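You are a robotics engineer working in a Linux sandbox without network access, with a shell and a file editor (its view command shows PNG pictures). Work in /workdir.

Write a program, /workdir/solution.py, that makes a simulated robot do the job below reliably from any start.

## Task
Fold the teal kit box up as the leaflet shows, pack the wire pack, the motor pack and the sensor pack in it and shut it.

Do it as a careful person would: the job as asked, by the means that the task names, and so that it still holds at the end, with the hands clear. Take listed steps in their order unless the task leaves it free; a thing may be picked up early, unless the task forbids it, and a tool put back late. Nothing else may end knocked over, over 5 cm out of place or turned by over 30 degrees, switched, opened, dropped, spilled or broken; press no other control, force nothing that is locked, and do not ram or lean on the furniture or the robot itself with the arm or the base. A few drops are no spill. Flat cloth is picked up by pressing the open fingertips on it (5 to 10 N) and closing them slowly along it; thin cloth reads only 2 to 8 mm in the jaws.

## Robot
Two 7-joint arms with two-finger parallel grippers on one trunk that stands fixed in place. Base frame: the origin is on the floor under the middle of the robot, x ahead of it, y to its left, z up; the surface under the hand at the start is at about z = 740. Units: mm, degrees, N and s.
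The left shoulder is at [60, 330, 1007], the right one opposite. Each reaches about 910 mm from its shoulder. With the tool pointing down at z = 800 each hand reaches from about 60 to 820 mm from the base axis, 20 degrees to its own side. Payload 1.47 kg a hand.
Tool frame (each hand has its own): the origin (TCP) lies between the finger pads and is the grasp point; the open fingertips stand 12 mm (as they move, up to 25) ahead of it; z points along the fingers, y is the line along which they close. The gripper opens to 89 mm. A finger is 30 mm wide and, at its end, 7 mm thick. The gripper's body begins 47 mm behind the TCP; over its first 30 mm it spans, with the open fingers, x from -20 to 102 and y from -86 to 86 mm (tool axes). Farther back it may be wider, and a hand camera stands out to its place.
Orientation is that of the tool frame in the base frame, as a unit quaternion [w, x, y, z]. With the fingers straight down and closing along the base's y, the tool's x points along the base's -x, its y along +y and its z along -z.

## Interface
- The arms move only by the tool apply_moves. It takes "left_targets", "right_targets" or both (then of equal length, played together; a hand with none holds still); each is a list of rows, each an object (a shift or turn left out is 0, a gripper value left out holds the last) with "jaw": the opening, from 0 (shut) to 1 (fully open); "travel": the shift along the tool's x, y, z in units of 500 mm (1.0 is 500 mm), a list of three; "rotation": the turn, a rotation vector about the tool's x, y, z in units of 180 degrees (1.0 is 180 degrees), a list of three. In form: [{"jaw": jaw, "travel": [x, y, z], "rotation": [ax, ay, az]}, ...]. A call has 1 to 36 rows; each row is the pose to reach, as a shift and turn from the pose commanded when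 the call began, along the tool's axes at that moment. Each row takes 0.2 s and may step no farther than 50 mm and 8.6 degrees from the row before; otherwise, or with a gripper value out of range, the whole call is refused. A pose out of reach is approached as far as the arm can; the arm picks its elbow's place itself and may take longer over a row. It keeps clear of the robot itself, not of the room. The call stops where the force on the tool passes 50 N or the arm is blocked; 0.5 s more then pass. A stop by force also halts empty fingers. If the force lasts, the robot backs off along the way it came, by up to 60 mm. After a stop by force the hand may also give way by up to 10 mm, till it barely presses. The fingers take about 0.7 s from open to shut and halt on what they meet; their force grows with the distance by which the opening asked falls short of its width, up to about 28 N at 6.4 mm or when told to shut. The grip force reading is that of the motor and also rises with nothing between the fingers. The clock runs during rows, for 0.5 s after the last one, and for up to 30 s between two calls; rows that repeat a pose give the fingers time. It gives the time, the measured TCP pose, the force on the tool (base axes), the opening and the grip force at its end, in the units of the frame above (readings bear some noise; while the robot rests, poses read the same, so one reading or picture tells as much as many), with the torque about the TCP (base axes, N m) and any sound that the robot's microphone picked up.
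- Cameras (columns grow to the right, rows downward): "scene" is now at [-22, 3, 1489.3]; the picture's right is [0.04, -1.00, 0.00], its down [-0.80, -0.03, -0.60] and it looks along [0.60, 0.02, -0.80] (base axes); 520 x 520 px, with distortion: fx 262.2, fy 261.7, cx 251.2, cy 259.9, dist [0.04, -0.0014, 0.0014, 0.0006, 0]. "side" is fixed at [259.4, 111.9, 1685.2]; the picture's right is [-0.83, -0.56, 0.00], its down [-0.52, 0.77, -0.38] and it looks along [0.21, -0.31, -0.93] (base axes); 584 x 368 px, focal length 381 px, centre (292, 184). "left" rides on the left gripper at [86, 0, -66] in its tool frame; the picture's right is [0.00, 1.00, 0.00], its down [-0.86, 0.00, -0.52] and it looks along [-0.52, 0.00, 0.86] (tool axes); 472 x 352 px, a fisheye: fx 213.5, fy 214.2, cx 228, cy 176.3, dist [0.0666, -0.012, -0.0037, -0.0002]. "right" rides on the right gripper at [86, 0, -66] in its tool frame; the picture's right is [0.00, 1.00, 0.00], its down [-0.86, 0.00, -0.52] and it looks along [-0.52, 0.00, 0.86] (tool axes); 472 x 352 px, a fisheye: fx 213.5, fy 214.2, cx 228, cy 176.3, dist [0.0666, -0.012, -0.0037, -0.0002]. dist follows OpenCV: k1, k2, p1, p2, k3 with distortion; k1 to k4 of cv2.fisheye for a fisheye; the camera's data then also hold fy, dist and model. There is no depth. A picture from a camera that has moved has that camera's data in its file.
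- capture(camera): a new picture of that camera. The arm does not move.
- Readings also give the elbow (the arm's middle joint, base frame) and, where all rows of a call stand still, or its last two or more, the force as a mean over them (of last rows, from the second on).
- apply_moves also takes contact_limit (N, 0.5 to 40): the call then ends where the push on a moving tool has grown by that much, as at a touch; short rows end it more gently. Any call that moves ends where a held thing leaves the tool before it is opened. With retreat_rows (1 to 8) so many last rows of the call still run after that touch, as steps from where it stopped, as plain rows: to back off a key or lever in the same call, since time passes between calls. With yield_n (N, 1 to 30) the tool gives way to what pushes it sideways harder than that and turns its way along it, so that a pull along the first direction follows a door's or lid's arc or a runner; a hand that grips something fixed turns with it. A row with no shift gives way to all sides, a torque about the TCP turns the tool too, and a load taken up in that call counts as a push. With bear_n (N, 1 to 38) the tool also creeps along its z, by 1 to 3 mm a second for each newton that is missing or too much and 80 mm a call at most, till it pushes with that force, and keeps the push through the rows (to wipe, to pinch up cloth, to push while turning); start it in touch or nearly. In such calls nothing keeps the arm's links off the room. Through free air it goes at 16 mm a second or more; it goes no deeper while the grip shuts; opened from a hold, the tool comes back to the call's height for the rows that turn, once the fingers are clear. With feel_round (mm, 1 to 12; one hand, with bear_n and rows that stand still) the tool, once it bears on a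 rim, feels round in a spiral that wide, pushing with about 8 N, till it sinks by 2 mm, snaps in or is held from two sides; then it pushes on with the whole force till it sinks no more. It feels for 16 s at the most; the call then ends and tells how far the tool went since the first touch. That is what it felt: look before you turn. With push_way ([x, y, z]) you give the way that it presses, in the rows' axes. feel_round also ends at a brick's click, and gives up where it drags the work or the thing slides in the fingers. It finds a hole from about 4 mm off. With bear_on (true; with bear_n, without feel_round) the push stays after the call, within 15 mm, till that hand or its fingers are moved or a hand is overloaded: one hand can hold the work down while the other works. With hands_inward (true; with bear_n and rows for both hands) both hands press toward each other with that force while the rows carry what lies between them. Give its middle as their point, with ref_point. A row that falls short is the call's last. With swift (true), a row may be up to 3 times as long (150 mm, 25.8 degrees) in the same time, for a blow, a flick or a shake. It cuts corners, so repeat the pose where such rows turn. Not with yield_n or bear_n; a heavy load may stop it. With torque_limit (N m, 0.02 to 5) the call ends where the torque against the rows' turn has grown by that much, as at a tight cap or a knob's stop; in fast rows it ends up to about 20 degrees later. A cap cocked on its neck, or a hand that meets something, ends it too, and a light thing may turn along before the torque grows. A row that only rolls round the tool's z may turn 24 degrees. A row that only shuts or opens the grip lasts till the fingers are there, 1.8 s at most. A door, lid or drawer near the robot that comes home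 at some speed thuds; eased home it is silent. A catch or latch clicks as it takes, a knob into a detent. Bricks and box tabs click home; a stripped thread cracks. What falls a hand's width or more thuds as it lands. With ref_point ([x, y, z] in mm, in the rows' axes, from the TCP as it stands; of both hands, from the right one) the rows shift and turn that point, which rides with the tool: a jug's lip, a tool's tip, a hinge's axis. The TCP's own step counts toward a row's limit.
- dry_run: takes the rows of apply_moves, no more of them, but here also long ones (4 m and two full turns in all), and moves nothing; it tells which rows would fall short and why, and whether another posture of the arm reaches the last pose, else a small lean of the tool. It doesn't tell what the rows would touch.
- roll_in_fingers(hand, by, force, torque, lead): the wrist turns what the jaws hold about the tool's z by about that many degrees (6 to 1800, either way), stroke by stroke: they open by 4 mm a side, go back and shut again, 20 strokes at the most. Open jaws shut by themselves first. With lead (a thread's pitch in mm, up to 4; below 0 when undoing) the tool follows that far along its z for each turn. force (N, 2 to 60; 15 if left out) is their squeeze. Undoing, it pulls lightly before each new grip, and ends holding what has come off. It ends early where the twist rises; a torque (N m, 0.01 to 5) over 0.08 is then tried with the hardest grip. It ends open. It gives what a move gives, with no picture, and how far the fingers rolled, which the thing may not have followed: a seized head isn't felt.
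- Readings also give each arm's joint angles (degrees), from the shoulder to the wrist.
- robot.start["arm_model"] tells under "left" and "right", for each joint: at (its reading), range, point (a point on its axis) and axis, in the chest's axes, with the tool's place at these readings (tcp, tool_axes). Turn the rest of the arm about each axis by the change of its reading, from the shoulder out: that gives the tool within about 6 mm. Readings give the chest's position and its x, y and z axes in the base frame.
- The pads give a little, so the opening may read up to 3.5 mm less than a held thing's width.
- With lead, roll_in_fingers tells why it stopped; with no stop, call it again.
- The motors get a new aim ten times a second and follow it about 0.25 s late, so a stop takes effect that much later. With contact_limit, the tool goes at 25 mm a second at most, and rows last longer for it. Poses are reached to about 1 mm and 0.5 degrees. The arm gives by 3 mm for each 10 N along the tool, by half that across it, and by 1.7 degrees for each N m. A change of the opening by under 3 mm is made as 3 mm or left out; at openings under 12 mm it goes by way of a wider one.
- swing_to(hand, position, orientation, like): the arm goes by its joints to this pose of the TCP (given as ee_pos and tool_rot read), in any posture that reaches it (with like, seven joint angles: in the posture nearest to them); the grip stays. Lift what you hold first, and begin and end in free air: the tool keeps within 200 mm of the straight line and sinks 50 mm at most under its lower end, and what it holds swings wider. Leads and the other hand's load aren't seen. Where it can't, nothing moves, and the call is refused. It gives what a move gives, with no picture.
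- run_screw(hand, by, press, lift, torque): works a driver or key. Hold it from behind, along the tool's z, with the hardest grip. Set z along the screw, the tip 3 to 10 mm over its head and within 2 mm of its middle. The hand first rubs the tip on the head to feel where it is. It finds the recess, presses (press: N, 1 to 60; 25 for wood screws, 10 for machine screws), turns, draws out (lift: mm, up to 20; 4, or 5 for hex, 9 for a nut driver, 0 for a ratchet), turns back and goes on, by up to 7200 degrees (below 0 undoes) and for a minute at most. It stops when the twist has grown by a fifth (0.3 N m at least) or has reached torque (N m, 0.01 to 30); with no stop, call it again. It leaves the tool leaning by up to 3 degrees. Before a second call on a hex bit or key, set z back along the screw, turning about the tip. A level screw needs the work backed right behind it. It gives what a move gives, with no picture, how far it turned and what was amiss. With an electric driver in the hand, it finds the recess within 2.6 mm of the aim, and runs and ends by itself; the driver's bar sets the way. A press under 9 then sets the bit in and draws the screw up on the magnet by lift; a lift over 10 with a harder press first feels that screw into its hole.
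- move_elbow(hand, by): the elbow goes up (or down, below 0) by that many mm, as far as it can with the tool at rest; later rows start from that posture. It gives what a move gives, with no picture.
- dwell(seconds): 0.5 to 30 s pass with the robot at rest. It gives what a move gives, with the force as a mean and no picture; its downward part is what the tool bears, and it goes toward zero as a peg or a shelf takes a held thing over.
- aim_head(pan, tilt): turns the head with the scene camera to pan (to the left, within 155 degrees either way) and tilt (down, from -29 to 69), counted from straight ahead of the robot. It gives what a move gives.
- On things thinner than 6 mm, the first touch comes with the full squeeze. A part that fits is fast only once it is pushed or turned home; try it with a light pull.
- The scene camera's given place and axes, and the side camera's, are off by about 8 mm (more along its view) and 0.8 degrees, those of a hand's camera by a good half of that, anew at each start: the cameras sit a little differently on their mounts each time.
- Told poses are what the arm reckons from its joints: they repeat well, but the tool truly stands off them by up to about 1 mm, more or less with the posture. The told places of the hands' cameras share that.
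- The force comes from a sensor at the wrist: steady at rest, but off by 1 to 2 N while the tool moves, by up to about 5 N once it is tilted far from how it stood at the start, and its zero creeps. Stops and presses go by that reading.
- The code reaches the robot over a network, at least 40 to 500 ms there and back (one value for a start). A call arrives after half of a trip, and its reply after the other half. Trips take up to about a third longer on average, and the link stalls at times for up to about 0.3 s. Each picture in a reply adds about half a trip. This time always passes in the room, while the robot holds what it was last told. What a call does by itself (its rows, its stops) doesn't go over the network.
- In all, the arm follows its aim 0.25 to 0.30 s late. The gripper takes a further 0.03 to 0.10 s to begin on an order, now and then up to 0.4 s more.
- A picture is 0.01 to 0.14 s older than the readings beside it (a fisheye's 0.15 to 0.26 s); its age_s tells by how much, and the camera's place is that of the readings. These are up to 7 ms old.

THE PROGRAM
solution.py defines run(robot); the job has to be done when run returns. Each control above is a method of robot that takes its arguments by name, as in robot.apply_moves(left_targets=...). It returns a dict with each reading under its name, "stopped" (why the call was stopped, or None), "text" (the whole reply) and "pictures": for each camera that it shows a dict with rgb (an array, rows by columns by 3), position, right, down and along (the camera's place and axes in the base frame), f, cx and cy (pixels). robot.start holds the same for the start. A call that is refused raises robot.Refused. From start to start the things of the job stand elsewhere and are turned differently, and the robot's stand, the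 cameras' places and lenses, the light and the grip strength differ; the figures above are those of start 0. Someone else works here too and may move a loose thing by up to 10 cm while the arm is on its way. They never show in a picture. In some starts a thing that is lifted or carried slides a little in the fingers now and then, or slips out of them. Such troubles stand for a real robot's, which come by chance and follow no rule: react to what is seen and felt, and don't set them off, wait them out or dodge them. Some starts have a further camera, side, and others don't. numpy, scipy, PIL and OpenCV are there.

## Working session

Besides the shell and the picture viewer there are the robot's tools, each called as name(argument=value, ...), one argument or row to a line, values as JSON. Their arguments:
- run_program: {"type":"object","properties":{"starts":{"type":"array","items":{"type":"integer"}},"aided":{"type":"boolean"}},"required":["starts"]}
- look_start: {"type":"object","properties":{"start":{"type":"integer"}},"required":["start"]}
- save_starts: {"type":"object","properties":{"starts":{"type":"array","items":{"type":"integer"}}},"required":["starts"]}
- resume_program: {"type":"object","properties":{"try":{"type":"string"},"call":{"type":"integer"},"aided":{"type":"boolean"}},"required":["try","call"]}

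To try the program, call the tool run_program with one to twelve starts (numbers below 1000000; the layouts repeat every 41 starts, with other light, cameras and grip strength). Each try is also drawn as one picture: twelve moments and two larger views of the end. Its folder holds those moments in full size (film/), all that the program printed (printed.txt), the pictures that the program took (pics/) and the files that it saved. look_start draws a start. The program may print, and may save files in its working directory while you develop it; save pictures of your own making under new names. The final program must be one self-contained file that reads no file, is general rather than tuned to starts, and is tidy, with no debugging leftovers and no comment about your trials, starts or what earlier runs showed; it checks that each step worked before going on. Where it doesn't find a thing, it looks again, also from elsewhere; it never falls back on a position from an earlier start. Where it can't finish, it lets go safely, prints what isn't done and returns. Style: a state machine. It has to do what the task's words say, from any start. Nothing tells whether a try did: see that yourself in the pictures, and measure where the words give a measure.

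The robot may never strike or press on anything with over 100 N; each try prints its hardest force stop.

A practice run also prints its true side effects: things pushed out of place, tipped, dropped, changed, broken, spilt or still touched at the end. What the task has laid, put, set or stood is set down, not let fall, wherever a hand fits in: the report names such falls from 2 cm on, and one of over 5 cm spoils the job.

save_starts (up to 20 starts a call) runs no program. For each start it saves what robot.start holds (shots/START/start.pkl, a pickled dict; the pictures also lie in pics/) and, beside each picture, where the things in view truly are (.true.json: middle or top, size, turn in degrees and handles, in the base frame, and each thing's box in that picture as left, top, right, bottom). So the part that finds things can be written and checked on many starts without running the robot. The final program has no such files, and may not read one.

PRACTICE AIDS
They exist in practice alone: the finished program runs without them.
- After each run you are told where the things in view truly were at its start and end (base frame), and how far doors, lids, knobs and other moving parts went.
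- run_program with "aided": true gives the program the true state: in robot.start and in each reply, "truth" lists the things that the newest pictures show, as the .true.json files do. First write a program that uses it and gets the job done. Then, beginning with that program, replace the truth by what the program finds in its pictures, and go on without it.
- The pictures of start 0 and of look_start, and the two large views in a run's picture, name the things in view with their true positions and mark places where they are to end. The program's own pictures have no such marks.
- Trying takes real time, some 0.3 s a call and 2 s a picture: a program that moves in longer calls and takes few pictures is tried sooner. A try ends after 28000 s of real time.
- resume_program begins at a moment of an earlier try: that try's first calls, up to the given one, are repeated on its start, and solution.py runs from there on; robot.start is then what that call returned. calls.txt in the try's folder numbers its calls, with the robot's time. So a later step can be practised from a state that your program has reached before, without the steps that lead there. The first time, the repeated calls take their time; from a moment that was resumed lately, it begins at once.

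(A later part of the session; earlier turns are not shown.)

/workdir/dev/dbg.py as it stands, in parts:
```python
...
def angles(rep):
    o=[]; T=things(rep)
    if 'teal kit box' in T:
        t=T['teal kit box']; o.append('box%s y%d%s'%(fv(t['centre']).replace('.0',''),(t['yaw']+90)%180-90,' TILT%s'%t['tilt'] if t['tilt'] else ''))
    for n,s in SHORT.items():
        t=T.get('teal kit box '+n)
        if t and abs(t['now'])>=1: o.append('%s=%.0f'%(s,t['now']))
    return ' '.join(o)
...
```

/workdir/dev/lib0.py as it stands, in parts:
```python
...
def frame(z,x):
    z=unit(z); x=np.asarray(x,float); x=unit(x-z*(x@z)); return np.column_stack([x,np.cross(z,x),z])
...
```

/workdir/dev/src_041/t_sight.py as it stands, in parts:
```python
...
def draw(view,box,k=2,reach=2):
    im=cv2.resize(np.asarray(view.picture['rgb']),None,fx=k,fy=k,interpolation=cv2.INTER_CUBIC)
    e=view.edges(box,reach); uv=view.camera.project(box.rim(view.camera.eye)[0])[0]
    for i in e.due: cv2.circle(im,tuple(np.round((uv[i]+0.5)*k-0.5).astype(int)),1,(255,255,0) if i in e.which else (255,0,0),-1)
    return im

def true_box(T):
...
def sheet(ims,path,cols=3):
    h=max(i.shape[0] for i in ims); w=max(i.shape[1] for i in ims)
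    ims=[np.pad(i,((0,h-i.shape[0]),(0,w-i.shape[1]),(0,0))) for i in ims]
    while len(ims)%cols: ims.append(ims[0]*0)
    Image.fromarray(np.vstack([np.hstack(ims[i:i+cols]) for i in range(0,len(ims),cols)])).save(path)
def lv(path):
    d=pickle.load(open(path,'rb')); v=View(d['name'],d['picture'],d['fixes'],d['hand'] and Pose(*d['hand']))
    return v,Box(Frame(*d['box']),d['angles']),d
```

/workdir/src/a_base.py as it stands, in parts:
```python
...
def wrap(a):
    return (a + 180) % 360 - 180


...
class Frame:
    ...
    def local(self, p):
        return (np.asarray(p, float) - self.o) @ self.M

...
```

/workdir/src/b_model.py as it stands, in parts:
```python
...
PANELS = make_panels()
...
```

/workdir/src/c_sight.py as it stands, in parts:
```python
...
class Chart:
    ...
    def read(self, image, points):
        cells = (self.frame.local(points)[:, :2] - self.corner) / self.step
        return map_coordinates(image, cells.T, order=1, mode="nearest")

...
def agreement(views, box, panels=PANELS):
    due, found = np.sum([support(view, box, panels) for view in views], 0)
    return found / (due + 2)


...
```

```bash
cd /workdir; ./L2 042 21 32 34
```

```text
== 042_start21:  survey#0 librate#6 z741.3 err(0.2 -0.6 0.3)  d_sides#33
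  !#39 stopped in row 12 (right): force on tool passed its limit at 50 N ; 
  SETBACK #39 stopped in row 12 (right hand): the force on the tool passed its limit at 50 N (the readings are
 recover#39 d_sides#45 [FS=75] [FS=92 FBE=-31 FFE=-32] pick:wR pick:mL slide (410 -101 -1) [NS=85] rn_ears#170 [NS=83 FS=86] [NS=83 FS=85] l_front#220 [WT=82] k_front#249 [FW=51]
  SETBACK #323 the inner wall's tabs didn't catch
 recover#323
  look #328 (416 -112 -1) err(0.8 -0.3 0.6) ag0.96 WT=90/84.9
 d_sides#328 rn_ears#328 l_front#328 k_front#328 <click, click> [FW=88] pack#362 pick:wR pick:mL pick:sR d_wings#406 slide (410 29 2)
  glance #424 err(-3.3 1.1 0.7) ag0.91
 [NWG=77]
  glance #457 err(-3.1 0.7 0.8) ag0.84
 [NWG=92] [FWG=91] ld_flap#499 [FLAP=64] ise_lid#529 [BW=32 LID=-0] hut_lid#548
  SETBACK #558 the hand found no hold
 recover#558
  look #564 (410 33 4) err(0.7 -1.5 1.2) ag0.58
 ise_lid#564 hut_lid#564
  SETBACK #574 stopped in row 24 (right hand): the force on the tool passed its limit at 50 N (the readings ar
 recover#574
  look #581 (407 84 3) err(0.5 -1.2 0.6) ag0.87 BW=26/44.7 LID=33/26.1
 ise_lid#581
  glance #584 err(-0.1 1.8 1.1) ag0.48
 slide (419 64 2) hut_lid#593 check#618
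  look #622 (419 79 3) err(0.8 -0.6 1.3) ag0.80 FLAP=101/90.5
 ise_lid#622
  glance #625 err(2.8 -1.0 -0.7) ag0.46
  SETBACK #627 a finger landed on the wall
 recover#627 ise_lid#633
  glance #636 err(3.5 -1.0 -1.3) ag0.43
  SETBACK #638 a finger landed on the wall
 recover#638 ise_lid#644
  glance #647 err(-0.6 -2.5 0.2) ag0.42
  SETBACK #649 a finger landed on the wall
 recover#649 ise_lid#655
  glance #658 err(3.6 -1.4 -1.2) ag0.40
  SETBACK #660 a finger landed on the wall
 recover#660 ise_lid#666
  glance #669 err(3.6 -1.0 -1.0) ag0.44
  SETBACK #671 a finger landed on the wall
 recover#671 ise_lid#677
  glance #680 err(3.5 -1.0 -1.4) ag0.45
  SETBACK #682 a finger landed on the wall
 recover#682
END 1535s cpu 32s FW=89.4 WT=94.9 IW=84.3 BW=85.8 LID=76.6 FLAP=90.5 NS=89.8 NWG=90.6 NBE=89.3 NFE=89.6 FS=89.8 FWG=89.3 FBE=89.3 FFE=89.6
== 042_start32:  survey#0 librate#6 z739.5 err(-0.1 -0.1 0.0)  d_sides#33 [FS=86] pick:sL pick:wR pick:mL
  SETBACK #101 stopped in row 4 (left hand): the held thing left the tool; the commanded pose is now the measu
 recover#101 d_sides#107 pick:mL slide (409 -88 -6) [NS=86] rn_ears#166 [NS=84 FS=84] [NS=84 FS=81] l_front#215 [WT=84] k_front#242 <click, click> [FW=89] pack#288 pick:wR pick:mR pick:sR d_wings#332 slide (404 7 0) [NWG=90] [FWG=92] ld_flap#405
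  glance #413 err(-0.1 -0.5 -0.2) ag0.49
 [FLAP=55] ise_lid#434 slide (429 7 0)
  look #464 (428 8 -0) err(-0.4 -1.4 -0.1) ag0.81 LID=6/0.2
 hut_lid#464
  SETBACK #474 the hand found no hold
 recover#474
  look #480 (434 15 3) err(-0.2 -1.8 0.6) ag0.59
 ise_lid#480 slide (434 17 0)
  look #492 (434 17 0) err(-0.1 -1.7 0.4) ag0.60
 hut_lid#492 check#517
  look #521 (436 30 -0) err(0.3 -4.6 -0.0) ag0.79 
 ise_lid#521 hut_lid#521
  glance #524 err(1.1 -3.3 0.1) ag0.42
  !#531 stopped in row 24 (right): force on tool passed its limit at 62 N ; 
  SETBACK #531 stopped in row 24 (right hand): the force on the tool passed its limit at 62 N (the readings ar
 recover#531
  SETBACK #538 the box isn't where it was
  SETBACK #545 the box isn't where it was
  SETBACK #550 the box isn't where it was
  SETBACK #555 the box isn't where it was
  SETBACK #561 the box isn't where it was
  SETBACK #566 the box isn't where it was
  SETBACK #571 the box isn't where it was
  SETBACK #577 the box isn't where it was
END 1120s cpu 31s FW=89.4 WT=86.3 IW=92.8 BW=51.3 LID=51 FLAP=59.2 NS=89.1 NWG=89.3 NBE=86.5 NFE=89.6 FS=88.9 FWG=89.7 FBE=86.4 FFE=89.6
== 042_start34:  survey#0 librate#6 z740.1 err(-0.0 0.8 -0.1)  d_sides#32 [FS=88] pick:wL pick:mL pick:sL slide (409 -83 -3) [NS=84] rn_ears#150 pick:mR [NS=81 FS=84] [NS=83 FS=85] l_front#213 [WT=83] k_front#241 <click, click> [FW=89] pack#290 pick:wL pick:mR pick:sR d_wings#335 slide (409 2 0)
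  !#353 left row 6: arm would meet other arm; short by 8 mm and 0 degrees)
  SETBACK #355 a hand can't get to its place
 recover#355 d_wings#363 [NWG=91] [FWG=91] ld_flap#425 [FLAP=53] ise_lid#456 slide (429 2 0)
  look #486 (428 2 -0) err(-0.8 -0.1 0.4) ag0.82 BW=19/31.4 LID=22/0.2
 hut_lid#486 check#511
  look #515 (426 14 0) err(-0.6 -1.4 0.5) ag0.96 BW=52/57.0
 ise_lid#515 hut_lid#515
  !#525 stopped in row 24 (right): force on tool passed its limit at 60 N ; 
  SETBACK #525 stopped in row 24 (right hand): the force on the tool passed its limit at 60 N (the readings ar
 recover#525
  SETBACK #532 the box isn't where it was
  look #538 (427 21 -0) err(-0.3 4.6 -0.0) ag0.75 
 ise_lid#538 hut_lid#538
  SETBACK #547 stopped in row 24 (right hand): the force on the tool passed its limit at 59 N (the readings ar
 recover#547
  look #554 (428 23 -1) err(-0.3 5.6 0.3) ag0.72 BW=46/50.5
 ise_lid#554 hut_lid#554
  glance #557 err(-1.0 2.1 -1.3) ag0.49
  SETBACK #564 stopped in row 24 (right hand): the force on the tool passed its limit at 58 N (the readings ar
 recover#564
  look #571 (429 24 -1) err(-0.2 4.6 0.2) ag0.71 
 ise_lid#571 hut_lid#571
  glance #574 err(-0.2 1.5 -0.2) ag0.45
  SETBACK #581 stopped in row 24 (right hand): the force on the tool passed its limit at 55 N (the readings ar
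 recover#581
  SETBACK #588 the box isn't where it was
  SETBACK #594 the box isn't where it was
  SETBACK #599 the box isn't where it was
  SETBACK #605 the box isn't where it was
  SETBACK #610 the box isn't where it was
END 1338s cpu 32s FW=89.4 WT=87.6 IW=91.6 BW=50.5 LID=44.7 FLAP=67.7 NS=89.1 NWG=84.9 NBE=86.5 NFE=89.6 FS=89.1 FWG=85.7 FBE=86.5 FFE=89.6
```

```bash
cd /workdir && K='BW|LID|FLAP|NWG|FWG'; echo 34; ./T 042_start34 487 525 "$K" b; echo 32; ./T 042_start32 465 475 "BW|LID" b;  ./T 042_start32 493 517 "$K" b
```

```text
34
#487 L(71 58 115) F(1 0 1) o5 R(4 -264 191) F(-2 1 0) o4 b(1 0 0) FLAP=52 NWG=90 FWG=90
#488 L(86 46 103) F(1 -1 0) o0 R(1 -290 180) F(-3 1 0) o0 b(1 0 0) FLAP=52 NWG=90 FWG=90
#490 L(86 47 71) F(1 -1 0) o0 b(1 -1 0) BW=31 FLAP=52
#491 L(85 47 68) F(1 -1 0) o0 b(1 -1 0) BW=31 FLAP=52
#492 L(85 48 64) F(-1 0 16) o0 b(1 -1 0) BW=31 FLAP=52
#493 L(85 48 63) F(0 0 24) o0 b(1 -1 0) BW=31 FLAP=52
#494 L(85 48 63) F(0 0 27) o0 b(1 -1 0) BW=31 FLAP=52
#495 R(-1 -212 68) F(-3 1 1) o0 b(1 -1 0) FLAP=52 NWG=90 FWG=90
#496 R(-2 -27 103) F(-3 1 3) o0 b(1 -1 0) BW=90 LID=43 FLAP=52 NWG=90 FWG=90
#497 R(-2 -50 63) F(-2 0 1) o80 b(1 -1 0) BW=90 LID=46 NWG=90 FWG=90
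#498 L(84 48 75) F(1 -1 0) o0 b(1 0 0) BW=90 LID=45 FLAP=52 NWG=90 FWG=90
#499 L(85 138 105) F(1 -1 0) o0 b(1 0 0) BW=90 LID=45 FLAP=52 NWG=90 FWG=90
#500 R(-2 -49 57) F(-2 0 2) o77 b(1 3 0) BW=90 LID=59 FLAP=52 NWG=90 FWG=90
#501 L(1 148 130) F(1 0 1) o0 b(1 3 0) BW=90 LID=59 FLAP=52 NWG=90 FWG=90
#502 L(0 84 100) F(1 1 0) o0 b(0 3 0) BW=90 LID=58 FLAP=60 NWG=90 FWG=90
#503 L(-1 54 81) F(0 3 0) o0 b(1 3 0) BW=90 LID=59 FLAP=115 NWG=90
#504 L(-1 56 75) F(1 2 0) o0 R(-1 -49 56) F(-3 -2 4) o75 b(1 3 0) BW=90 LID=62 FLAP=116 NWG=90
#505 L(-2 59 68) F(1 3 0) o0 R(-2 -48 54) F(-3 -2 5) o73 b(1 3 0) BW=90 LID=67 FLAP=117 NWG=90
#506 L(-2 61 60) F(0 2 0) o0 R(-2 -47 52) F(-2 -1 5) o73 b(1 3 0) BW=90 LID=71 FLAP=116 NWG=90
#507 L(-2 151 110) F(1 0 1) o0 b(1 3 0) BW=90 LID=71 FLAP=96 NWG=90 FWG=90
#508 R(0 -46 46) F(0 0 8) o69 b(2 4 0) BW=86 LID=76 FLAP=90 NWG=90 FWG=90
#510 R(0 -58 47) F(-3 1 3) o78 b(-1 11 0) BW=86 LID=76 FLAP=90 NWG=90 FWG=90
#511 R(0 -108 146) F(-2 1 0) o76 b(-1 12 0) BW=57 LID=49 FLAP=68 NWG=90 FWG=90
#513 L(1 72 180) F(1 0 1) o20 R(1 -177 241) F(-2 1 0) o20 b(-1 12 0) LID=45 FLAP=68 NWG=90 FWG=90
#516 L(71 56 116) F(1 0 0) o4 R(3 -268 191) F(-2 1 0) o5 b(1 1 0) LID=45 FLAP=68 FWG=90
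#517 L(85 46 104) F(1 -1 0) o0 R(1 -291 180) F(-2 1 0) o0 b(1 1 0) BW=50 LID=45 FLAP=68 FWG=90
#519 L(86 49 71) F(1 -1 0) o0 b(0 -1 0) BW=50 LID=45 FLAP=68 FWG=90
#520 L(86 49 68) F(1 -1 0) o0 b(0 -1 0) BW=50 LID=45 FLAP=68 FWG=90
#521 L(85 49 63) F(-1 0 16) o0 b(0 -1 -1) BW=50 LID=45 FWG=90
#522 L(85 49 63) F(-1 -1 24) o0 b(0 -1 -1) BW=50 LID=45 FWG=90
#523 L(85 49 63) F(1 -1 27) o0 b(0 -1 -1) BW=50 LID=45 FWG=90
#524 R(2 -213 68) F(-2 0 0) o0 b(0 -1 0) BW=50 LID=45 NWG=90 FWG=90
#525 R(2 -31 125) F(-3 0 2) o0 b(1 0 0) BW=71 LID=57 FLAP=68 NWG=89 FWG=89
32
#465 L(72 58 115) F(-1 0 1) o5 R(2 -266 190) F(0 -1 1) o5 b(0 2 0) 
#466 L(86 46 103) F(-1 0 1) o0 R(0 -292 179) F(0 -1 0) o0 b(0 2 0) 
#468 L(86 46 70) F(-1 0 1) o0 b(0 1 0) BW=32
#469 L(86 46 67) F(-1 0 1) o0 b(0 1 0) BW=32
#470 L(86 46 62) F(-2 0 16) o0 T2 b(0 1 0) BW=32
#471 L(85 46 61) F(-2 -1 21) o0 T2 b(0 1 0) BW=32
#472 L(77 38 51) F(-2 1 12) o0 b(6 8 3) BW=29
#473 L(77 38 51) F(-2 0 24) o0 b(6 8 3) BW=29
#474 L(77 38 51) F(-2 -1 26) o0 b(6 8 3) BW=29
#475 L(79 83 150) F(-1 0 1) o0 b(6 8 3) 
#493 L(71 57 114) F(-1 0 0) o5 R(4 -266 191) F(0 -1 0) o6 b(0 2 -1) FLAP=54 NWG=90 FWG=90
#494 L(86 46 103) F(-1 0 1) o0 R(2 -292 180) F(-1 -1 0) o0 b(0 2 -1) FLAP=54 NWG=90 FWG=90
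#496 L(87 46 69) F(0 0 1) o0 b(-1 1 0) BW=29 FLAP=54
#497 L(87 46 66) F(-1 0 1) o0 b(-1 1 0) BW=29 FLAP=54
#498 L(86 47 63) F(-2 0 17) o0 b(-1 1 0) BW=29 FLAP=54
#499 L(87 47 63) F(-2 0 25) o0 T1 b(-1 1 0) BW=29 FLAP=54
#500 L(86 47 63) F(-2 0 28) o0 b(-1 1 0) BW=29 FLAP=54
#501 R(3 -234 70) F(-5 -21 10) o0 b(2 9 -1) LID=-3 FLAP=54 NWG=90 FWG=90
#502 R(-1 -36 101) F(0 -2 2) o0 b(1 10 -1) BW=90 LID=37 FLAP=54 NWG=90 FWG=90
#503 R(0 -60 61) F(-1 -3 2) o79 b(1 9 -1) BW=90 LID=40 NWG=90 FWG=90
#504 L(87 46 76) F(-1 0 0) o0 b(1 10 -1) BW=90 LID=40 NWG=90 FWG=90
#505 L(84 135 105) F(-1 1 1) o0 b(1 11 -1) BW=90 LID=40 FLAP=54 NWG=90 FWG=90
#506 R(0 -58 56) F(0 -1 2) o77 b(1 13 -1) BW=90 LID=55 FLAP=54 NWG=90 FWG=90
#507 L(-2 136 130) F(-1 0 1) o0 b(1 13 -1) BW=90 LID=55 FLAP=54 NWG=90 FWG=90
#508 L(-2 74 99) F(0 2 0) o0 b(1 14 -1) BW=90 LID=53 FLAP=67 NWG=90 FWG=90
#509 L(-2 44 81) F(-1 3 1) o0 b(1 14 -1) BW=90 LID=55 FLAP=129 NWG=89
#510 L(-2 47 74) F(-2 2 0) o0 R(-1 -58 55) F(0 -3 5) o75 b(1 14 0) BW=90 LID=58 FLAP=130 NWG=89
#511 L(-2 49 68) F(-2 2 0) o0 R(0 -58 53) F(-1 -3 5) o75 b(1 14 0) BW=90 LID=62 FLAP=130 NWG=89
#512 L(-2 52 59) F(0 2 -1) o0 R(0 -56 52) F(-2 -3 7) o73 b(1 14 0) BW=90 LID=67 FLAP=131 NWG=89
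#513 L(-3 141 110) F(-1 0 0) o0 b(1 14 -1) BW=90 LID=71 FLAP=74 NWG=89 FWG=90
#514 R(-1 -54 45) F(-3 -2 10) o66 b(2 14 -1) BW=90 LID=85 FLAP=41 NWG=89 FWG=90
#516 R(-1 -62 45) F(-1 -1 2) o76 b(1 16 -1) BW=88 LID=84 FLAP=57 NWG=89 FWG=90
#517 R(-1 -113 144) F(-1 -1 1) o76 b(1 16 0) BW=53 LID=52 FLAP=59 NWG=89 FWG=90
```

```bash
cd /workdir && ./T 042_start21 565 574 "BW|LID" b; cat > src/t8.py <<'E'
exec(open('/workdir/src/t_sight.py').read())
d='/workdir/runs/'+sys.argv[1]; ims=[]
for n in sys.argv[2:]:
    v,box,D=lv(d+'/v%04d.pkl'%int(n)); B=true_box(D['truth'])
    print(n,v.name,'box',B.frame.local(box.frame.o)[:2],wrap(box.frame.yaw-B.frame.yaw),{k:(round(box.angles[k]),B.angles[k]) for k in PANELS if abs(box.angles[k]-B.angles[k])>5},'ag %.2f true %.2f'%(agreement([v],box),agreement([v],B)))
    im=draw(v,B,k=2); ims.append(cv2.resize(im,None,fx=0.6,fy=0.6,interpolation=cv2.INTER_AREA))
sheet(ims,'/workdir/v/a.png',cols=min(3,len(ims)))
E
ls runs/042_start34/v05[89]*; python3 src/t8.py 042_start34 585 587 588
```

```text
#565 L(71 58 116) F(0 1 0) o6 R(8 -266 193) F(1 0 1) o4 b(-1 2 -1) 
#566 L(86 46 106) F(1 2 0) o0 R(8 -291 182) F(0 0 2) o0 b(-1 2 -1) 
#568 L(86 48 71) F(1 1 0) o0 b(0 1 -1) BW=28
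#569 L(86 48 68) F(0 1 0) o0 b(0 1 -1) BW=28
#570 L(85 48 63) F(-1 2 13) o0 b(0 1 -1) BW=28
#571 L(85 48 63) F(-1 2 23) o0 b(0 1 -1) BW=28
#572 L(85 48 63) F(1 1 25) o0 b(0 1 -1) BW=28
#573 R(3 -236 72) F(-4 -21 12) o0 b(3 10 -2) 
#574 R(4 -47 118) F(0 1 0) o0 b(3 13 -3) BW=73 LID=49
runs/042_start34/v0585.pkl
runs/042_start34/v0587.pkl
runs/042_start34/v0588.pkl
runs/042_start34/v0591.pkl
runs/042_start34/v0593.pkl
runs/042_start34/v0594.pkl
runs/042_start34/v0596.pkl
runs/042_start34/v0598.pkl
runs/042_start34/v0599.pkl
585 scene box [ 0.09 -0.81] -0.6407015209850044 {'lid': (30, 44.7), 'flap': (62, 67.7), 'near wing': (91, 84.9), 'near back ear': (79, 86.5), 'far wing': (91, 85.7), 'far back ear': (80, 86.8)} ag 0.13 true 0.51
587 left box [106.66 -43.43] -36.5078326785673 {'lid': (30, 44.7), 'flap': (62, 67.7), 'near wing': (91, 84.9), 'near back ear': (79, 86.5), 'far wing': (91, 85.7), 'far back ear': (80, 86.5)} ag 0.06 true 0.51
588 right box [106.66 -43.43] -36.5078326785673 {'lid': (30, 44.7), 'flap': (62, 67.7), 'near wing': (91, 84.9), 'near back ear': (79, 86.5), 'far wing': (91, 85.7), 'far back ear': (80, 86.5)} ag 0.06 true 0.95
```

View /workdir/v/a.png

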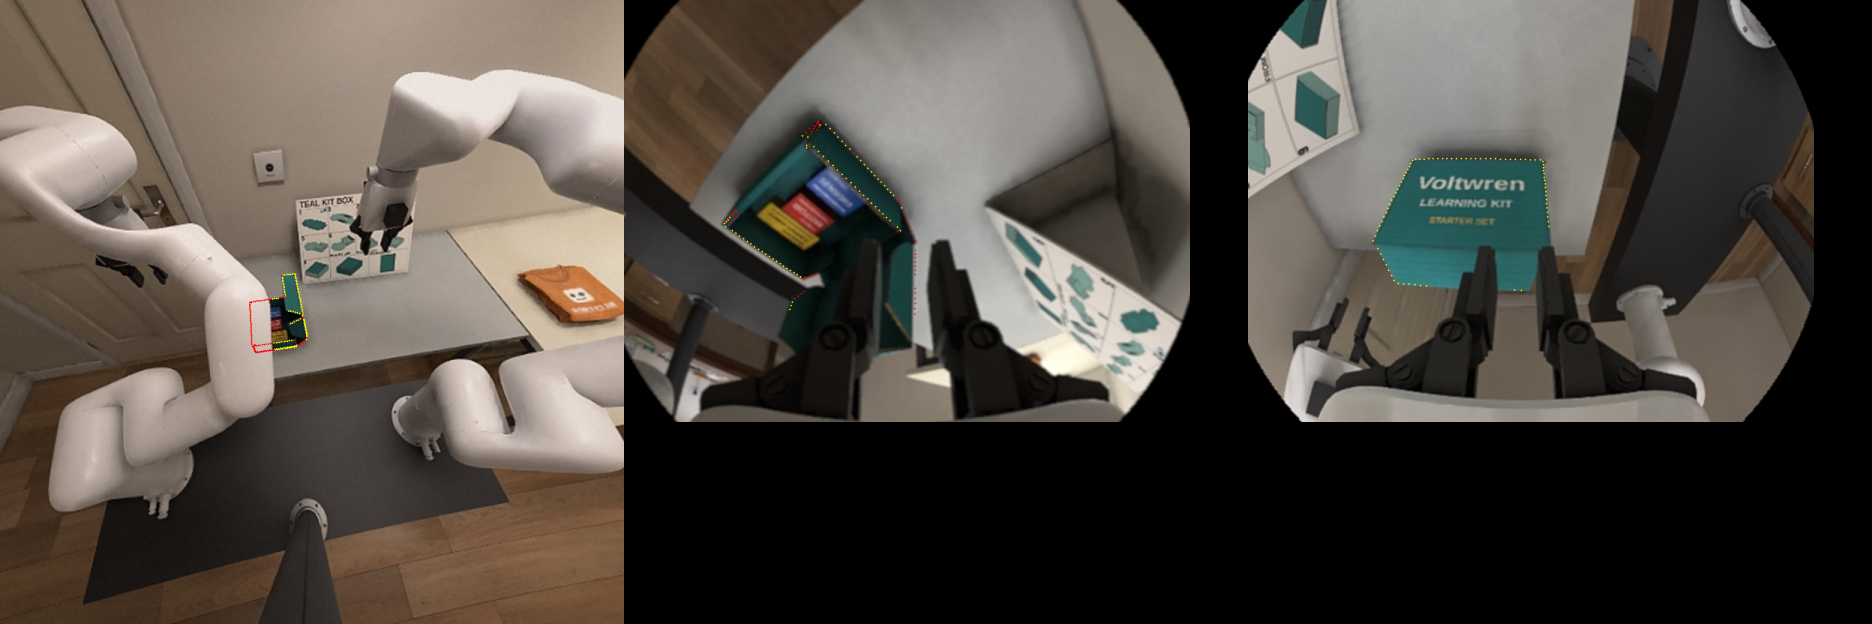

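```bash
cd /workdir && ./L2 042 36 27 13 1 2 16 19 | cut -c1-420
```

```text
== 042_start1:  survey#0 librate#6 z739.7 err(-0.6 0.3 -0.0)  d_sides#35 pick:sR
  SETBACK #41 stopped in row 4 (right hand): the held thing left the tool; the commanded pose is now the measu
 recover#41 d_sides#47 pick:sL pick:wR pick:mR slide (551 -54 14) slide (555 -51 16) [NS=86] pick:wR pick:mR pick:mL pick:sL slide (519 -8 30) [FS=87] rn_ears#243 [NS=84 FS=88 FBE=92] [NS=86 FS=88] l_front#292 [WT=83] k_front#321 <click, click> [FW=88] pack#372 pick:wR pick:mL pick:sL
  SETBACK #409 stopped in row 4 (left hand): the held thing left the tool; the commanded pose is now the measu
 recover#409 pack#415 pick:sL d_wings#429 slide (410 73 48) [NWG=90]
  glance #479 err(-0.7 3.1 -0.2) ag0.74
 [FWG=80] [FWG=86] ld_flap#522 [FLAP=64] ise_lid#553 slide (491 91 27)
  !#575 right row 16: arm would meet other arm; short by 8 mm and 3 degrees)
 [BW=28 LID=4] hut_lid#585 check#609
  look #613 (486 97 27) err(-0.9 0.2 -0.1) ag0.82 BW=92/87.6 LID=86/94.1 FLAP=90/85.5
END 1206s cpu 27s FW=89.5 WT=82.6 IW=96.7 BW=87.6 LID=94.1 FLAP=85.5 NS=89.6 NWG=88.8 NBE=89.6 NFE=89.6 FS=89.6 FWG=87.9 FBE=89.6 FFE=89.6
== 042_start13:  survey#0 librate#6 z739.6 err(-0.1 -0.3 0.1)  d_sides#32 [FS=87]
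  SETBACK #71 the grip on the wire pack failed
 recover#71 d_sides#77 pick:mR pick:sL pick:wR slide (366 -56 -4) [NS=85] rn_ears#162 [NS=84 FS=84] [NS=84 FS=82] l_front#211 [WT=83] k_front#238
  !#266 stopped in row 5 (left): force on tool passed its limit at 50 N ; 
  SETBACK #266 stopped in row 5 (left hand): the force on the tool passed its limit at 50 N (the readings are 
 recover#266
  look #274 (373 -58 -5) err(0.2 -0.9 -0.2) ag0.95 WT=86/72.8 IW=15/36.7
 d_sides#274 rn_ears#274 l_front#274 k_front#274 <click, click> [FW=88] pack#303 pick:wR pick:mL pick:sL d_wings#348 slide (381 -21 -4)
  !#366 left row 6: arm would meet other arm; short by 10 mm and 0 degrees)
  SETBACK #368 a hand can't get to its place
 recover#368 d_wings#376 [NWG=92] [FWG=92] ld_flap#438 [FLAP=65] ise_lid#467 slide (405 -91 -1) [BW=32 LID=1] hut_lid#499 check#524
  look #528 (405 -85 -1) err(-1.2 -1.4 -0.0) ag0.76 LID=89/94.6 FLAP=90/85.1
END 1097s cpu 27s FW=89.5 WT=83.8 IW=95.4 BW=87.7 LID=94.6 FLAP=85.1 NS=89.7 NWG=89.5 NBE=89.7 NFE=89.6 FS=89.7 FWG=90.1 FBE=89.7 FFE=89.6
== 042_start16:  survey#0 librate#6 z740.1 err(0.4 1.0 0.2)  d_sides#32 [FS=86] pick:sL pick:mR slide (377 -49 0) [NS=86] rn_ears#134 [NS=86 FS=87] [NS=84 FS=83] l_front#184 [WT=84] k_front#217 <click, click> [FW=86] pack#261 pick:wL
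  SETBACK #281 a finger landed on the motor pack
 recover#281 pack#287 pick:mR pick:sL d_wings#315 slide (392 -19 -3) [NWG=91] [FWG=92] ld_flap#391 [FLAP=65] ise_lid#421
  glance #424 err(0.5 2.8 0.1) ag0.81
 slide (422 -24 0) [BW=30 LID=3] hut_lid#453 check#478
  look #482 (422 -16 -0) err(0.1 -0.2 0.3) ag0.86 FLAP=90/85.1
END 957s cpu 22s FW=89.5 WT=83.6 IW=95.6 BW=87.7 LID=94.6 FLAP=85.1 NS=89.7 NWG=89.3 NBE=89.5 NFE=89.6 FS=89.7 FWG=89.4 FBE=89.7 FFE=89.6
== 042_start19:  survey#0 librate#6 z739.8 err(0.3 0.1 -0.0)  d_sides#32
  !#50 left row 3: arm would meet other arm; short by 4 mm and 0 degrees)
 [NS=86] pick:sL pick:mR pick:wR slide (380 -51 -12) [FS=86] rn_ears#150 [NS=83 FS=83] [NS=83 FS=87] l_front#199 [WT=84] k_front#226 <click, click> [FW=88] pack#277 pick:wR pick:mL pick:sL d_wings#320 slide (370 49 -3) [NWG=90] [FWG=91] ld_flap#392 [FLAP=56] ise_lid#421 slide (390 -106 0)
  look #451 (392 -105 -0) err(0.3 -1.0 0.0) ag0.80 LID=5/0.9
 hut_lid#451 check#476
  look #480 (391 -98 0) err(-0.0 -0.2 0.5) ag0.80 LID=89/94.8 FLAP=90/83.4
END 952s cpu 23s FW=89.5 WT=86.4 IW=94.1 BW=87.7 LID=94.8 FLAP=83.4 NS=89.7 NWG=89.6 NBE=89.6 NFE=89.6 FS=89.7 FWG=88.9 FBE=89.6 FFE=89.6
== 042_start2:  survey#0 librate#6 z739.7 err(-0.6 1.3 -0.3)  d_sides#33 [FS=87] pick:wR pick:sL slide (356 -25 0) [NS=85] rn_ears#136 [NS=82 FS=85] [NS=83 FS=88] l_front#184 [WT=85] k_front#212 <click, click> [FW=88] pack#257 pick:wR pick:mR pick:sL d_wings#302 slide (376 25 -3) [NWG=91] [FWG=93] ld_flap#377 [FLAP=64] ise_lid#409 slide (401 -85 0) [BW=32 LID=3] hut_lid#439 check#464
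  look #468 (399 -79 -1) err(-0.3 -0.8 0.1) ag0.81 LID=88/94.4 FLAP=90/85.2
END 1044s cpu 22s FW=89.5 WT=83.6 IW=95.6 BW=87.7 LID=94.4 FLAP=85.2 NS=89.6 NWG=89.6 NBE=89.7 NFE=89.6 FS=89.6 FWG=90.6 FBE=89.7 FFE=89.6
== 042_start27:  survey#0 librate#6 z739.7 err(0.6 1.4 -0.1)  d_sides#33 [NS=86] slide (498 -104 0) [FS=87] rn_ears#112 [NS=84 FS=83] [NS=86 FS=82] l_front#163 [WT=86] k_front#193 <click, click> [FW=90] pack#259 pick:wL pick:mR
  SETBACK #294 the grip on the sensor pack failed
 recover#294 pack#300
  !#301 left row 12: arm is stretched; short by 6 mm and 1 degrees)
  SETBACK #303 a hand can't get to its place
 recover#303 pack#310
  SETBACK #313 a hand can't get to its place
 recover#313 pack#320
  SETBACK #324 a hand can't get to its place
 recover#324 pack#332
  SETBACK #335 a hand can't get to its place
 recover#335 pack#342
  SETBACK #345 a hand can't get to its place
 recover#345 pack#352
  SETBACK #355 a hand can't get to its place
 recover#355 pack#362
  SETBACK #365 a hand can't get to its place
 recover#365
END 830s cpu 15s FW=89.5 WT=81.9 IW=97.2 FLAP=0.1 NS=88.9 NWG=0.1 NBE=81 NFE=89.6 FS=89.3 FWG=0.1 FBE=81.7 FFE=89.6
== 042_start36:  survey#0 librate#6 z739.7 err(-1.1 0.1 0.1)  d_sides#33 [FS=86] pick:wR pick:mL
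  SETBACK #100 the grip on the sensor pack failed
 recover#100 d_sides#106 pick:sL slide (403 -81 -3) pick:sR [NS=86] rn_ears#180 [NS=83 FS=87] [NS=83 FS=87] l_front#229 [WT=83] k_front#257 <click, click> [FW=89] pack#307 pick:wR pick:mL pick:sR d_wings#351 slide (403 9 0) [NWG=89] [FWG=92] ld_flap#426
  look #456 (402 9 0) err(-0.7 -0.2 0.1) ag0.93 FLAP=43/52.5
  SETBACK #464 the box has moved
 recover#464 ld_flap#471
  SETBACK #479 the box has moved
 recover#479 ld_flap#486
  SETBACK #494 the box has moved
 recover#494 ld_flap#502
  SETBACK #511 the box has moved
 recover#511 ld_flap#518
  SETBACK #527 the box has moved
 recover#527 ld_flap#534
  SETBACK #542 the box has moved
 recover#542 ld_flap#549
  SETBACK #557 the box has moved
 recover#557 ld_flap#564
  SETBACK #572 the box has moved
 recover#572 ld_flap#579
  SETBACK #587 the box has moved
 recover#587
END 1141s cpu 31s FW=89.5 WT=84.4 IW=94.7 FLAP=52.5 NS=89.2 NWG=88.6 NBE=80.3 NFE=89.6 FS=88.9 FWG=91.3 FBE=85.1 FFE=89.6
```

```bash
cd /workdir && echo 13; ./T 042_start13 256 266 'FW|WT|IW|NFE|FFE|NS|FS' b;  echo 21; ./T 042_start21 35 39 XX b; ./T 042_start21 268 284 'FW|WT|IW|NFE|FFE|NS|FS' b; ./T 042_start21 316 320 'FW|WT|IW|NFE|FFE|NS|FS' b; python3 src/t8.py 042_start36 455 456 464
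```

```text
13
#256 L(1 67 53) F(-1 9 4) o88 b(0 0 0) FW=43 WT=90 IW=4 NS=83 NFE=81 FS=82 FFE=80
#257 L(1 60 59) F(0 7 5) o87 b(0 0 0) FW=53 WT=90 IW=4 NS=82 NFE=82 FS=82 FFE=81
#258 L(1 75 42) F(-2 8 4) o87 b(0 0 0) FW=28 WT=90 IW=4 NS=82 NFE=81 FS=82 FFE=81
#259 L(0 104 45) F(-1 0 0) o85 b(0 0 0) FW=23 WT=85 IW=4 NS=82 NFE=81 FS=82 FFE=81
#260 L(0 99 34) F(-1 0 0) o85 b(0 0 0) FW=23 WT=85 IW=4 NS=82 NFE=81 FS=82 FFE=81
#261 L(1 36 68) F(0 4 -2) o86 b(0 0 0) FW=92 WT=69 IW=3 NS=83 NFE=107 FS=83 FFE=107
#262 L(1 50 53) F(-4 4 8) o43 b(0 0 0) FW=92 WT=70 IW=10 NS=84 NFE=114 FS=84 FFE=114
#263 L(0 50 52) F(-7 7 19) o44 b(1 0 0) FW=92 WT=64 IW=24 NS=84 NFE=114 FS=84 FFE=114
#264 L(1 51 50) F(-12 6 33) o41 b(1 0 0) FW=92 WT=61 IW=30 NS=85 NFE=114 FS=85 FFE=114
#265 L(1 52 48) F(-16 4 44) o40 b(1 0 0) FW=92 WT=57 IW=38 NS=86 NFE=113 FS=86 FFE=113
#266 L(1 54 41) F(2 5 -1) o32 T5 b(2 -3 0) FW=90 WT=90 IW=47 NS=89 NFE=90 FS=89 FFE=90
21
#35 R(0 0 11) F(0 0 0) o0 b(0 1 0) 
#36 R(0 0 8) F(0 0 0) o0 b(0 1 0) 
#37 R(0 -1 4) F(1 0 8) o0 b(0 1 0) 
#38 R(0 -1 4) F(-2 1 14) o0 b(0 1 0) 
#39 R(1 8 4) F(0 0 0) o0 b(-9 -25 -1) 
#268 L(1 66 53) F(0 8 3) o86 b(-2 1 0) FW=45 WT=86 IW=1 NS=83 NFE=81 FS=84 FFE=83
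#269 L(1 59 59) F(-1 8 6) o86 b(-2 1 0) FW=54 WT=86 IW=1 NS=82 NFE=82 FS=84 FFE=83
#270 L(1 74 42) F(-2 11 6) o87 b(-2 1 0) FW=29 WT=86 IW=1 NS=82 NFE=81 FS=84 FFE=83
#271 L(1 103 47) F(0 1 0) o85 b(-2 1 0) FW=24 WT=84 IW=1 NS=82 NFE=81 FS=84 FFE=83
#272 L(1 97 35) F(0 1 0) o85 b(-2 1 0) FW=24 WT=84 IW=1 NS=82 NFE=81 FS=84 FFE=83
#273 L(1 36 69) F(-2 5 -1) o86 b(-2 1 0) FW=91 WT=72 NS=83 NFE=108 FS=85 FFE=101
#274 L(2 51 53) F(-1 5 5) o43 b(-2 0 -1) FW=92 WT=76 IW=4 NS=85 NFE=112 FS=85 FFE=112
#275 L(2 51 51) F(-3 8 16) o42 b(-2 0 -1) FW=91 WT=75 IW=13 NS=86 NFE=112 FS=86 FFE=112
#276 L(2 52 47) F(-6 9 26) o38 b(-2 0 -1) FW=91 WT=83 IW=12 NS=90 NFE=114 FS=90 FFE=114
#277 L(2 53 46) F(-5 6 36) o37 b(-2 0 -1) FW=91 WT=84 IW=13 NS=91 NFE=114 FS=91 FFE=114
#278 L(3 64 30) F(1 6 14) o36 b(-2 0 -1) FW=91 WT=91 IW=3 NS=91 NFE=111 FS=92 FFE=112
#279 L(3 66 30) F(0 6 15) o32 b(-2 0 -1) FW=91 WT=92 IW=3 NS=91 NFE=111 FS=92 FFE=110
#280 L(3 66 29) F(2 4 10) o32 b(-2 0 -1) FW=91 WT=92 IW=2 NS=91 NFE=110 FS=92 FFE=108
#281 L(3 66 29) F(2 3 10) o32 b(-2 0 -1) FW=91 WT=93 IW=2 NS=92 NFE=110 FS=92 FFE=96
#282 L(3 67 29) F(2 2 8) o32 b(-2 0 -1) FW=89 WT=94 IW=2 NS=91 NFE=107 FS=92 FFE=90
#283 L(3 67 28) F(2 2 8) o32 b(-2 0 -1) FW=88 WT=96 IW=2 NS=91 NFE=104 FS=92 FFE=90
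#284 L(3 68 28) F(2 1 6) o32 b(-2 0 -1) FW=86 WT=97 IW=2 NS=90 NFE=89 FS=92 FFE=90
#316 L(36 78 25) F(-1 -1 5) o33 b(3 -8 -1) FW=78 WT=96 IW=7 NS=90 NFE=89 FS=91 FFE=89
#317 L(35 78 25) F(-2 -1 4) o33 b(3 -8 -1) FW=78 WT=96 IW=7 NS=90 NFE=89 FS=91 FFE=89
#318 L(-3 76 26) F(2 1 4) o54 b(3 -8 -1) FW=71 WT=100 IW=4 NS=90 NFE=89 FS=91 FFE=89
#319 L(-3 76 115) F(0 1 0) o50 b(3 -8 -1) FW=52 WT=85 IW=3 NS=86 NFE=84 FS=91 FFE=88
#320 R(-3 -35 102) F(0 -1 0) o0 b(3 -8 -1) FW=52 WT=85 IW=3 NS=86 NFE=84 FS=91 FFE=88
455 left box [-1.38 -0.19] 0.0012533164147612297 {'flap': (64, 52.5)} ag 0.92 true 0.92
456 right box [-1.38 -0.19] 0.0012533164147612297 {'flap': (64, 52.5)} ag 0.83 true 0.90
464 right box [-0.91 -0.38] -0.05603440036540519 {'flap': (43, 52.5)} ag 0.36 true 0.49
```

View /workdir/v/a.png

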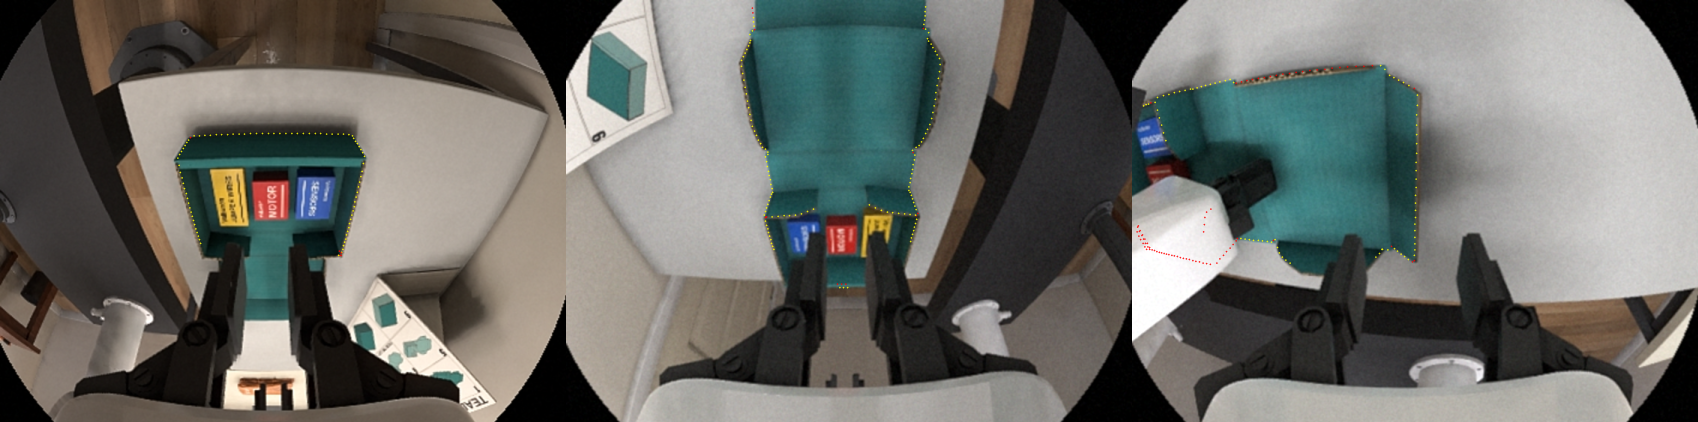

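```bash
cd /workdir && python3 - <<'E'
import glob,re
for d in sorted(glob.glob('runs/042_*')+glob.glob('runs/039_*')):
    L=[l for l in open(d+'/trace.txt') if ' lock_front ' in l]
    i=next((i for i,l in enumerate(L) if (m:=re.search(r' FW=(\d+)',l)) and int(m[1])>85),None)
    if i is None: continue
    def g(l,ks): return ','.join((re.search(r' %s=(-?\d+)'%k,l) or [0,'-'])[1] for k in ks.split())
    F=lambda l:re.search(r'F\(([^)]*)\)',l)[1].split()[2]
    print(d[5:],'pre',g(L[i-1],'NS FS WT'),'|',' | '.join(g(l,'WT IW NFE FFE')+' F'+F(l) for l in L[i:i+5]), 'n',len(L))
E
```

```text
039_start1 pre 82,84,84 | 70,4,105,102 F0 | 74,10,110,110 F5 | 92,7,102,90 F1 | 97,9,96,90 F3 | 96,20,95,90 F9 n 41
039_start13 pre 82,83,84 | 69,4,106,105 F-2 | 74,6,114,114 F1 | 74,8,114,114 F9 | 89,8,109,109 F3 | 89,9,109,109 F10 n 41
039_start21 pre 83,85,83 | 73,4,106,94 F-1 | 79,7,104,98 F1 | 93,8,93,90 F3 | 98,19,91,90 F3 | 99,20,90,90 F6 n 47
039_start22 pre 82,86,84 | 73,4,106,95 F1 | 78,8,106,104 F3 | 85,12,103,103 F10 | 92,19,98,99 F13 | 99,37,93,93 F8 n 45
039_start27 pre 84,82,83 | 70,5,102,105 F-1 | 74,10,106,106 F3 | 88,11,101,101 F5 | 99,18,94,94 F4 | 99,37,93,93 F8 n 60
042_start1 pre 85,84,85 | 72,3,100,105 F1 | 81,6,104,104 F2 | 97,8,96,94 F3 | 96,18,95,90 F12 | 99,41,92,90 F1 n 48
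042_start13 pre 82,82,85 | 69,3,107,107 F-2 | 70,10,114,114 F8 | 64,24,114,114 F19 | 61,30,114,114 F33 | 57,38,113,113 F44 n 53
042_start16 pre 83,83,84 | 69,4,104,104 F0 | 75,11,105,105 F3 | 96,8,91,91 F2 | 98,18,90,90 F3 | 99,22,90,90 F6 n 41
042_start19 pre 82,86,84 | 72,3,107,97 F0 | 83,4,96,97 F-0 | 83,4,98,98 F3 | 95,7,93,94 F4 | 99,18,93,93 F8 n 48
042_start2 pre 82,86,84 | 73,6,107,95 F1 | 82,7,102,96 F1 | 97,9,92,92 F1 | 98,23,90,91 F2 | 98,25,90,90 F3 n 42
042_start21 pre 82,84,84 | 72,-,108,101 F-1 | 76,4,112,112 F5 | 75,13,112,112 F16 | 83,12,114,114 F26 | 84,13,114,114 F36 n 102
042_start27 pre 86,82,86 | 74,3,95,107 F-2 | 88,4,90,89 F-1 | 89,5,89,89 F1 | 94,13,89,89 F5 | 90,30,89,89 F3 n 63
042_start32 pre 83,81,85 | 70,3,104,107 F0 | 73,10,110,110 F7 | 88,6,104,105 F2 | 93,9,98,102 F6 | 90,19,94,100 F17 n 43
042_start34 pre 82,84,85 | 72,-,106,103 F1 | 81,4,107,107 F4 | 97,6,97,95 F4 | 97,18,95,90 F9 | 99,42,93,90 F7 n 46
042_start36 pre 82,86,86 | 73,-,109,97 F-1 | 80,6,108,107 F2 | 88,8,105,105 F8 | 89,14,104,104 F22 | 86,22,103,103 F32 n 47
```

```bash
cd /workdir && sed -n '39,40p' runs/042_start21/calls.txt | cut -c1-600; ./T 042_start21 60 72 'FS|FBE' b; echo; ./T 042_start21 438 448 'NWG' b; echo; ./T 042_start1 488 497 'FWG' b; echo; ./T 042_start2 64 72 'FS|FBE' b
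```

```text
39 83.1 s apply_moves
40 85.4 s apply_moves
#60 L(112 0 13) F(10 -2 -1) o47 b(0 1 0) FS=11
#61 L(109 0 22) F(9 -1 0) o47 b(0 1 0) FS=22
#62 L(105 0 30) F(10 -2 2) o47 b(0 2 0) FS=33
#63 L(99 0 37) F(9 -1 4) o47 b(0 2 0) FS=43
#64 L(91 0 44) F(8 -1 6) o47 b(0 2 0) FS=55
#65 L(84 0 48) F(7 1 8) o47 b(0 1 0) FS=64
#66 L(104 0 32) F(8 0 6) o47 b(0 1 0) FS=35
#67 L(129 -1 38) F(0 0 0) o45 b(0 1 0) FS=30
#68 L(146 -1 11) F(0 0 0) o0 b(0 1 0) FS=25
#69 L(60 -2 29) F(3 2 4) o0 b(0 1 0) FS=137 FBE=-5
#70 L(58 -2 27) F(3 2 6) o0 b(0 1 0) FS=140 FBE=-12
#71 L(58 -2 27) F(4 1 7) o0 b(0 1 0) FS=142 FBE=-15

#438 L(-82 -205 38) F(-11 3 10) o46 b(4 -1 -1) NWG=57
#439 L(-96 -206 24) F(-11 3 6) o46 b(4 -1 -1) NWG=30
#440 L(-119 -205 33) F(0 1 0) o44 b(4 -1 -1) NWG=26
#441 L(-136 -205 7) F(0 1 0) o0 b(4 -1 -1) NWG=19
#442 L(-60 -207 20) F(-2 0 2) o0 b(4 -1 -1) NWG=144
#443 L(-59 -204 18) F(-1 -1 3) o0 b(4 -1 -1) NWG=149
#445 L(-105 -205 88) F(0 1 0) o0 b(4 -1 -1) NWG=78
#446 L(-59 -37 130) F(0 1 0) o0 b(3 -1 0) NWG=78
#447 R(60 -204 105) F(0 0 0) o0 b(3 -1 -1) 
#448 L(-8 85 180) F(0 1 0) o19 R(-1 -164 182) F(0 0 0) o20 b(3 -1 -1) NWG=78

#488 L(98 -202 17) F(10 -2 0) o47 b(0 -3 0) FWG=21
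#489 L(94 -203 25) F(10 -2 2) o47 b(0 -3 0) FWG=33
#490 L(88 -203 31) F(10 -2 4) o47 b(0 -3 0) FWG=44
#491 L(82 -203 37) F(8 -2 6) o47 b(0 -3 0) FWG=55
#492 L(75 -202 41) F(8 -2 9) o47 b(0 -3 0) FWG=66
#493 L(92 -203 26) F(9 1 6) o47 b(0 -3 0) FWG=35
#494 L(115 -204 31) F(0 1 0) o45 b(0 -3 0) FWG=31
#495 L(133 -203 5) F(0 0 0) o0 b(0 -3 0) FWG=23
#496 L(58 -203 18) F(2 2 2) o0 b(-1 -3 0) FWG=148
#497 L(57 -203 17) F(3 0 2) o0 b(-1 -3 0) FWG=151

#64 L(-28 90 180) F(-1 0 0) o20 R(1 -165 180) F(0 0 0) o20 b(0 -1 0) FBE=-10
#67 L(177 404 260) F(0 0 0) o39 R(13 265 98) F(0 0 0) o60 b(1 -1 0) FS=86 FBE=-10
#69 R(14 264 78) F(0 0 0) o60 b(1 -1 0) FS=86 FBE=-10
#70 R(14 263 8) F(0 0 1) o60 b(1 -1 0) FS=86 FBE=-10
#71 R(14 263 4) F(0 0 0) o36 b(1 -1 0) FS=86 FBE=-10
#72 R(15 263 69) F(0 0 0) o36 b(1 -1 0) FS=86 FBE=-10
```

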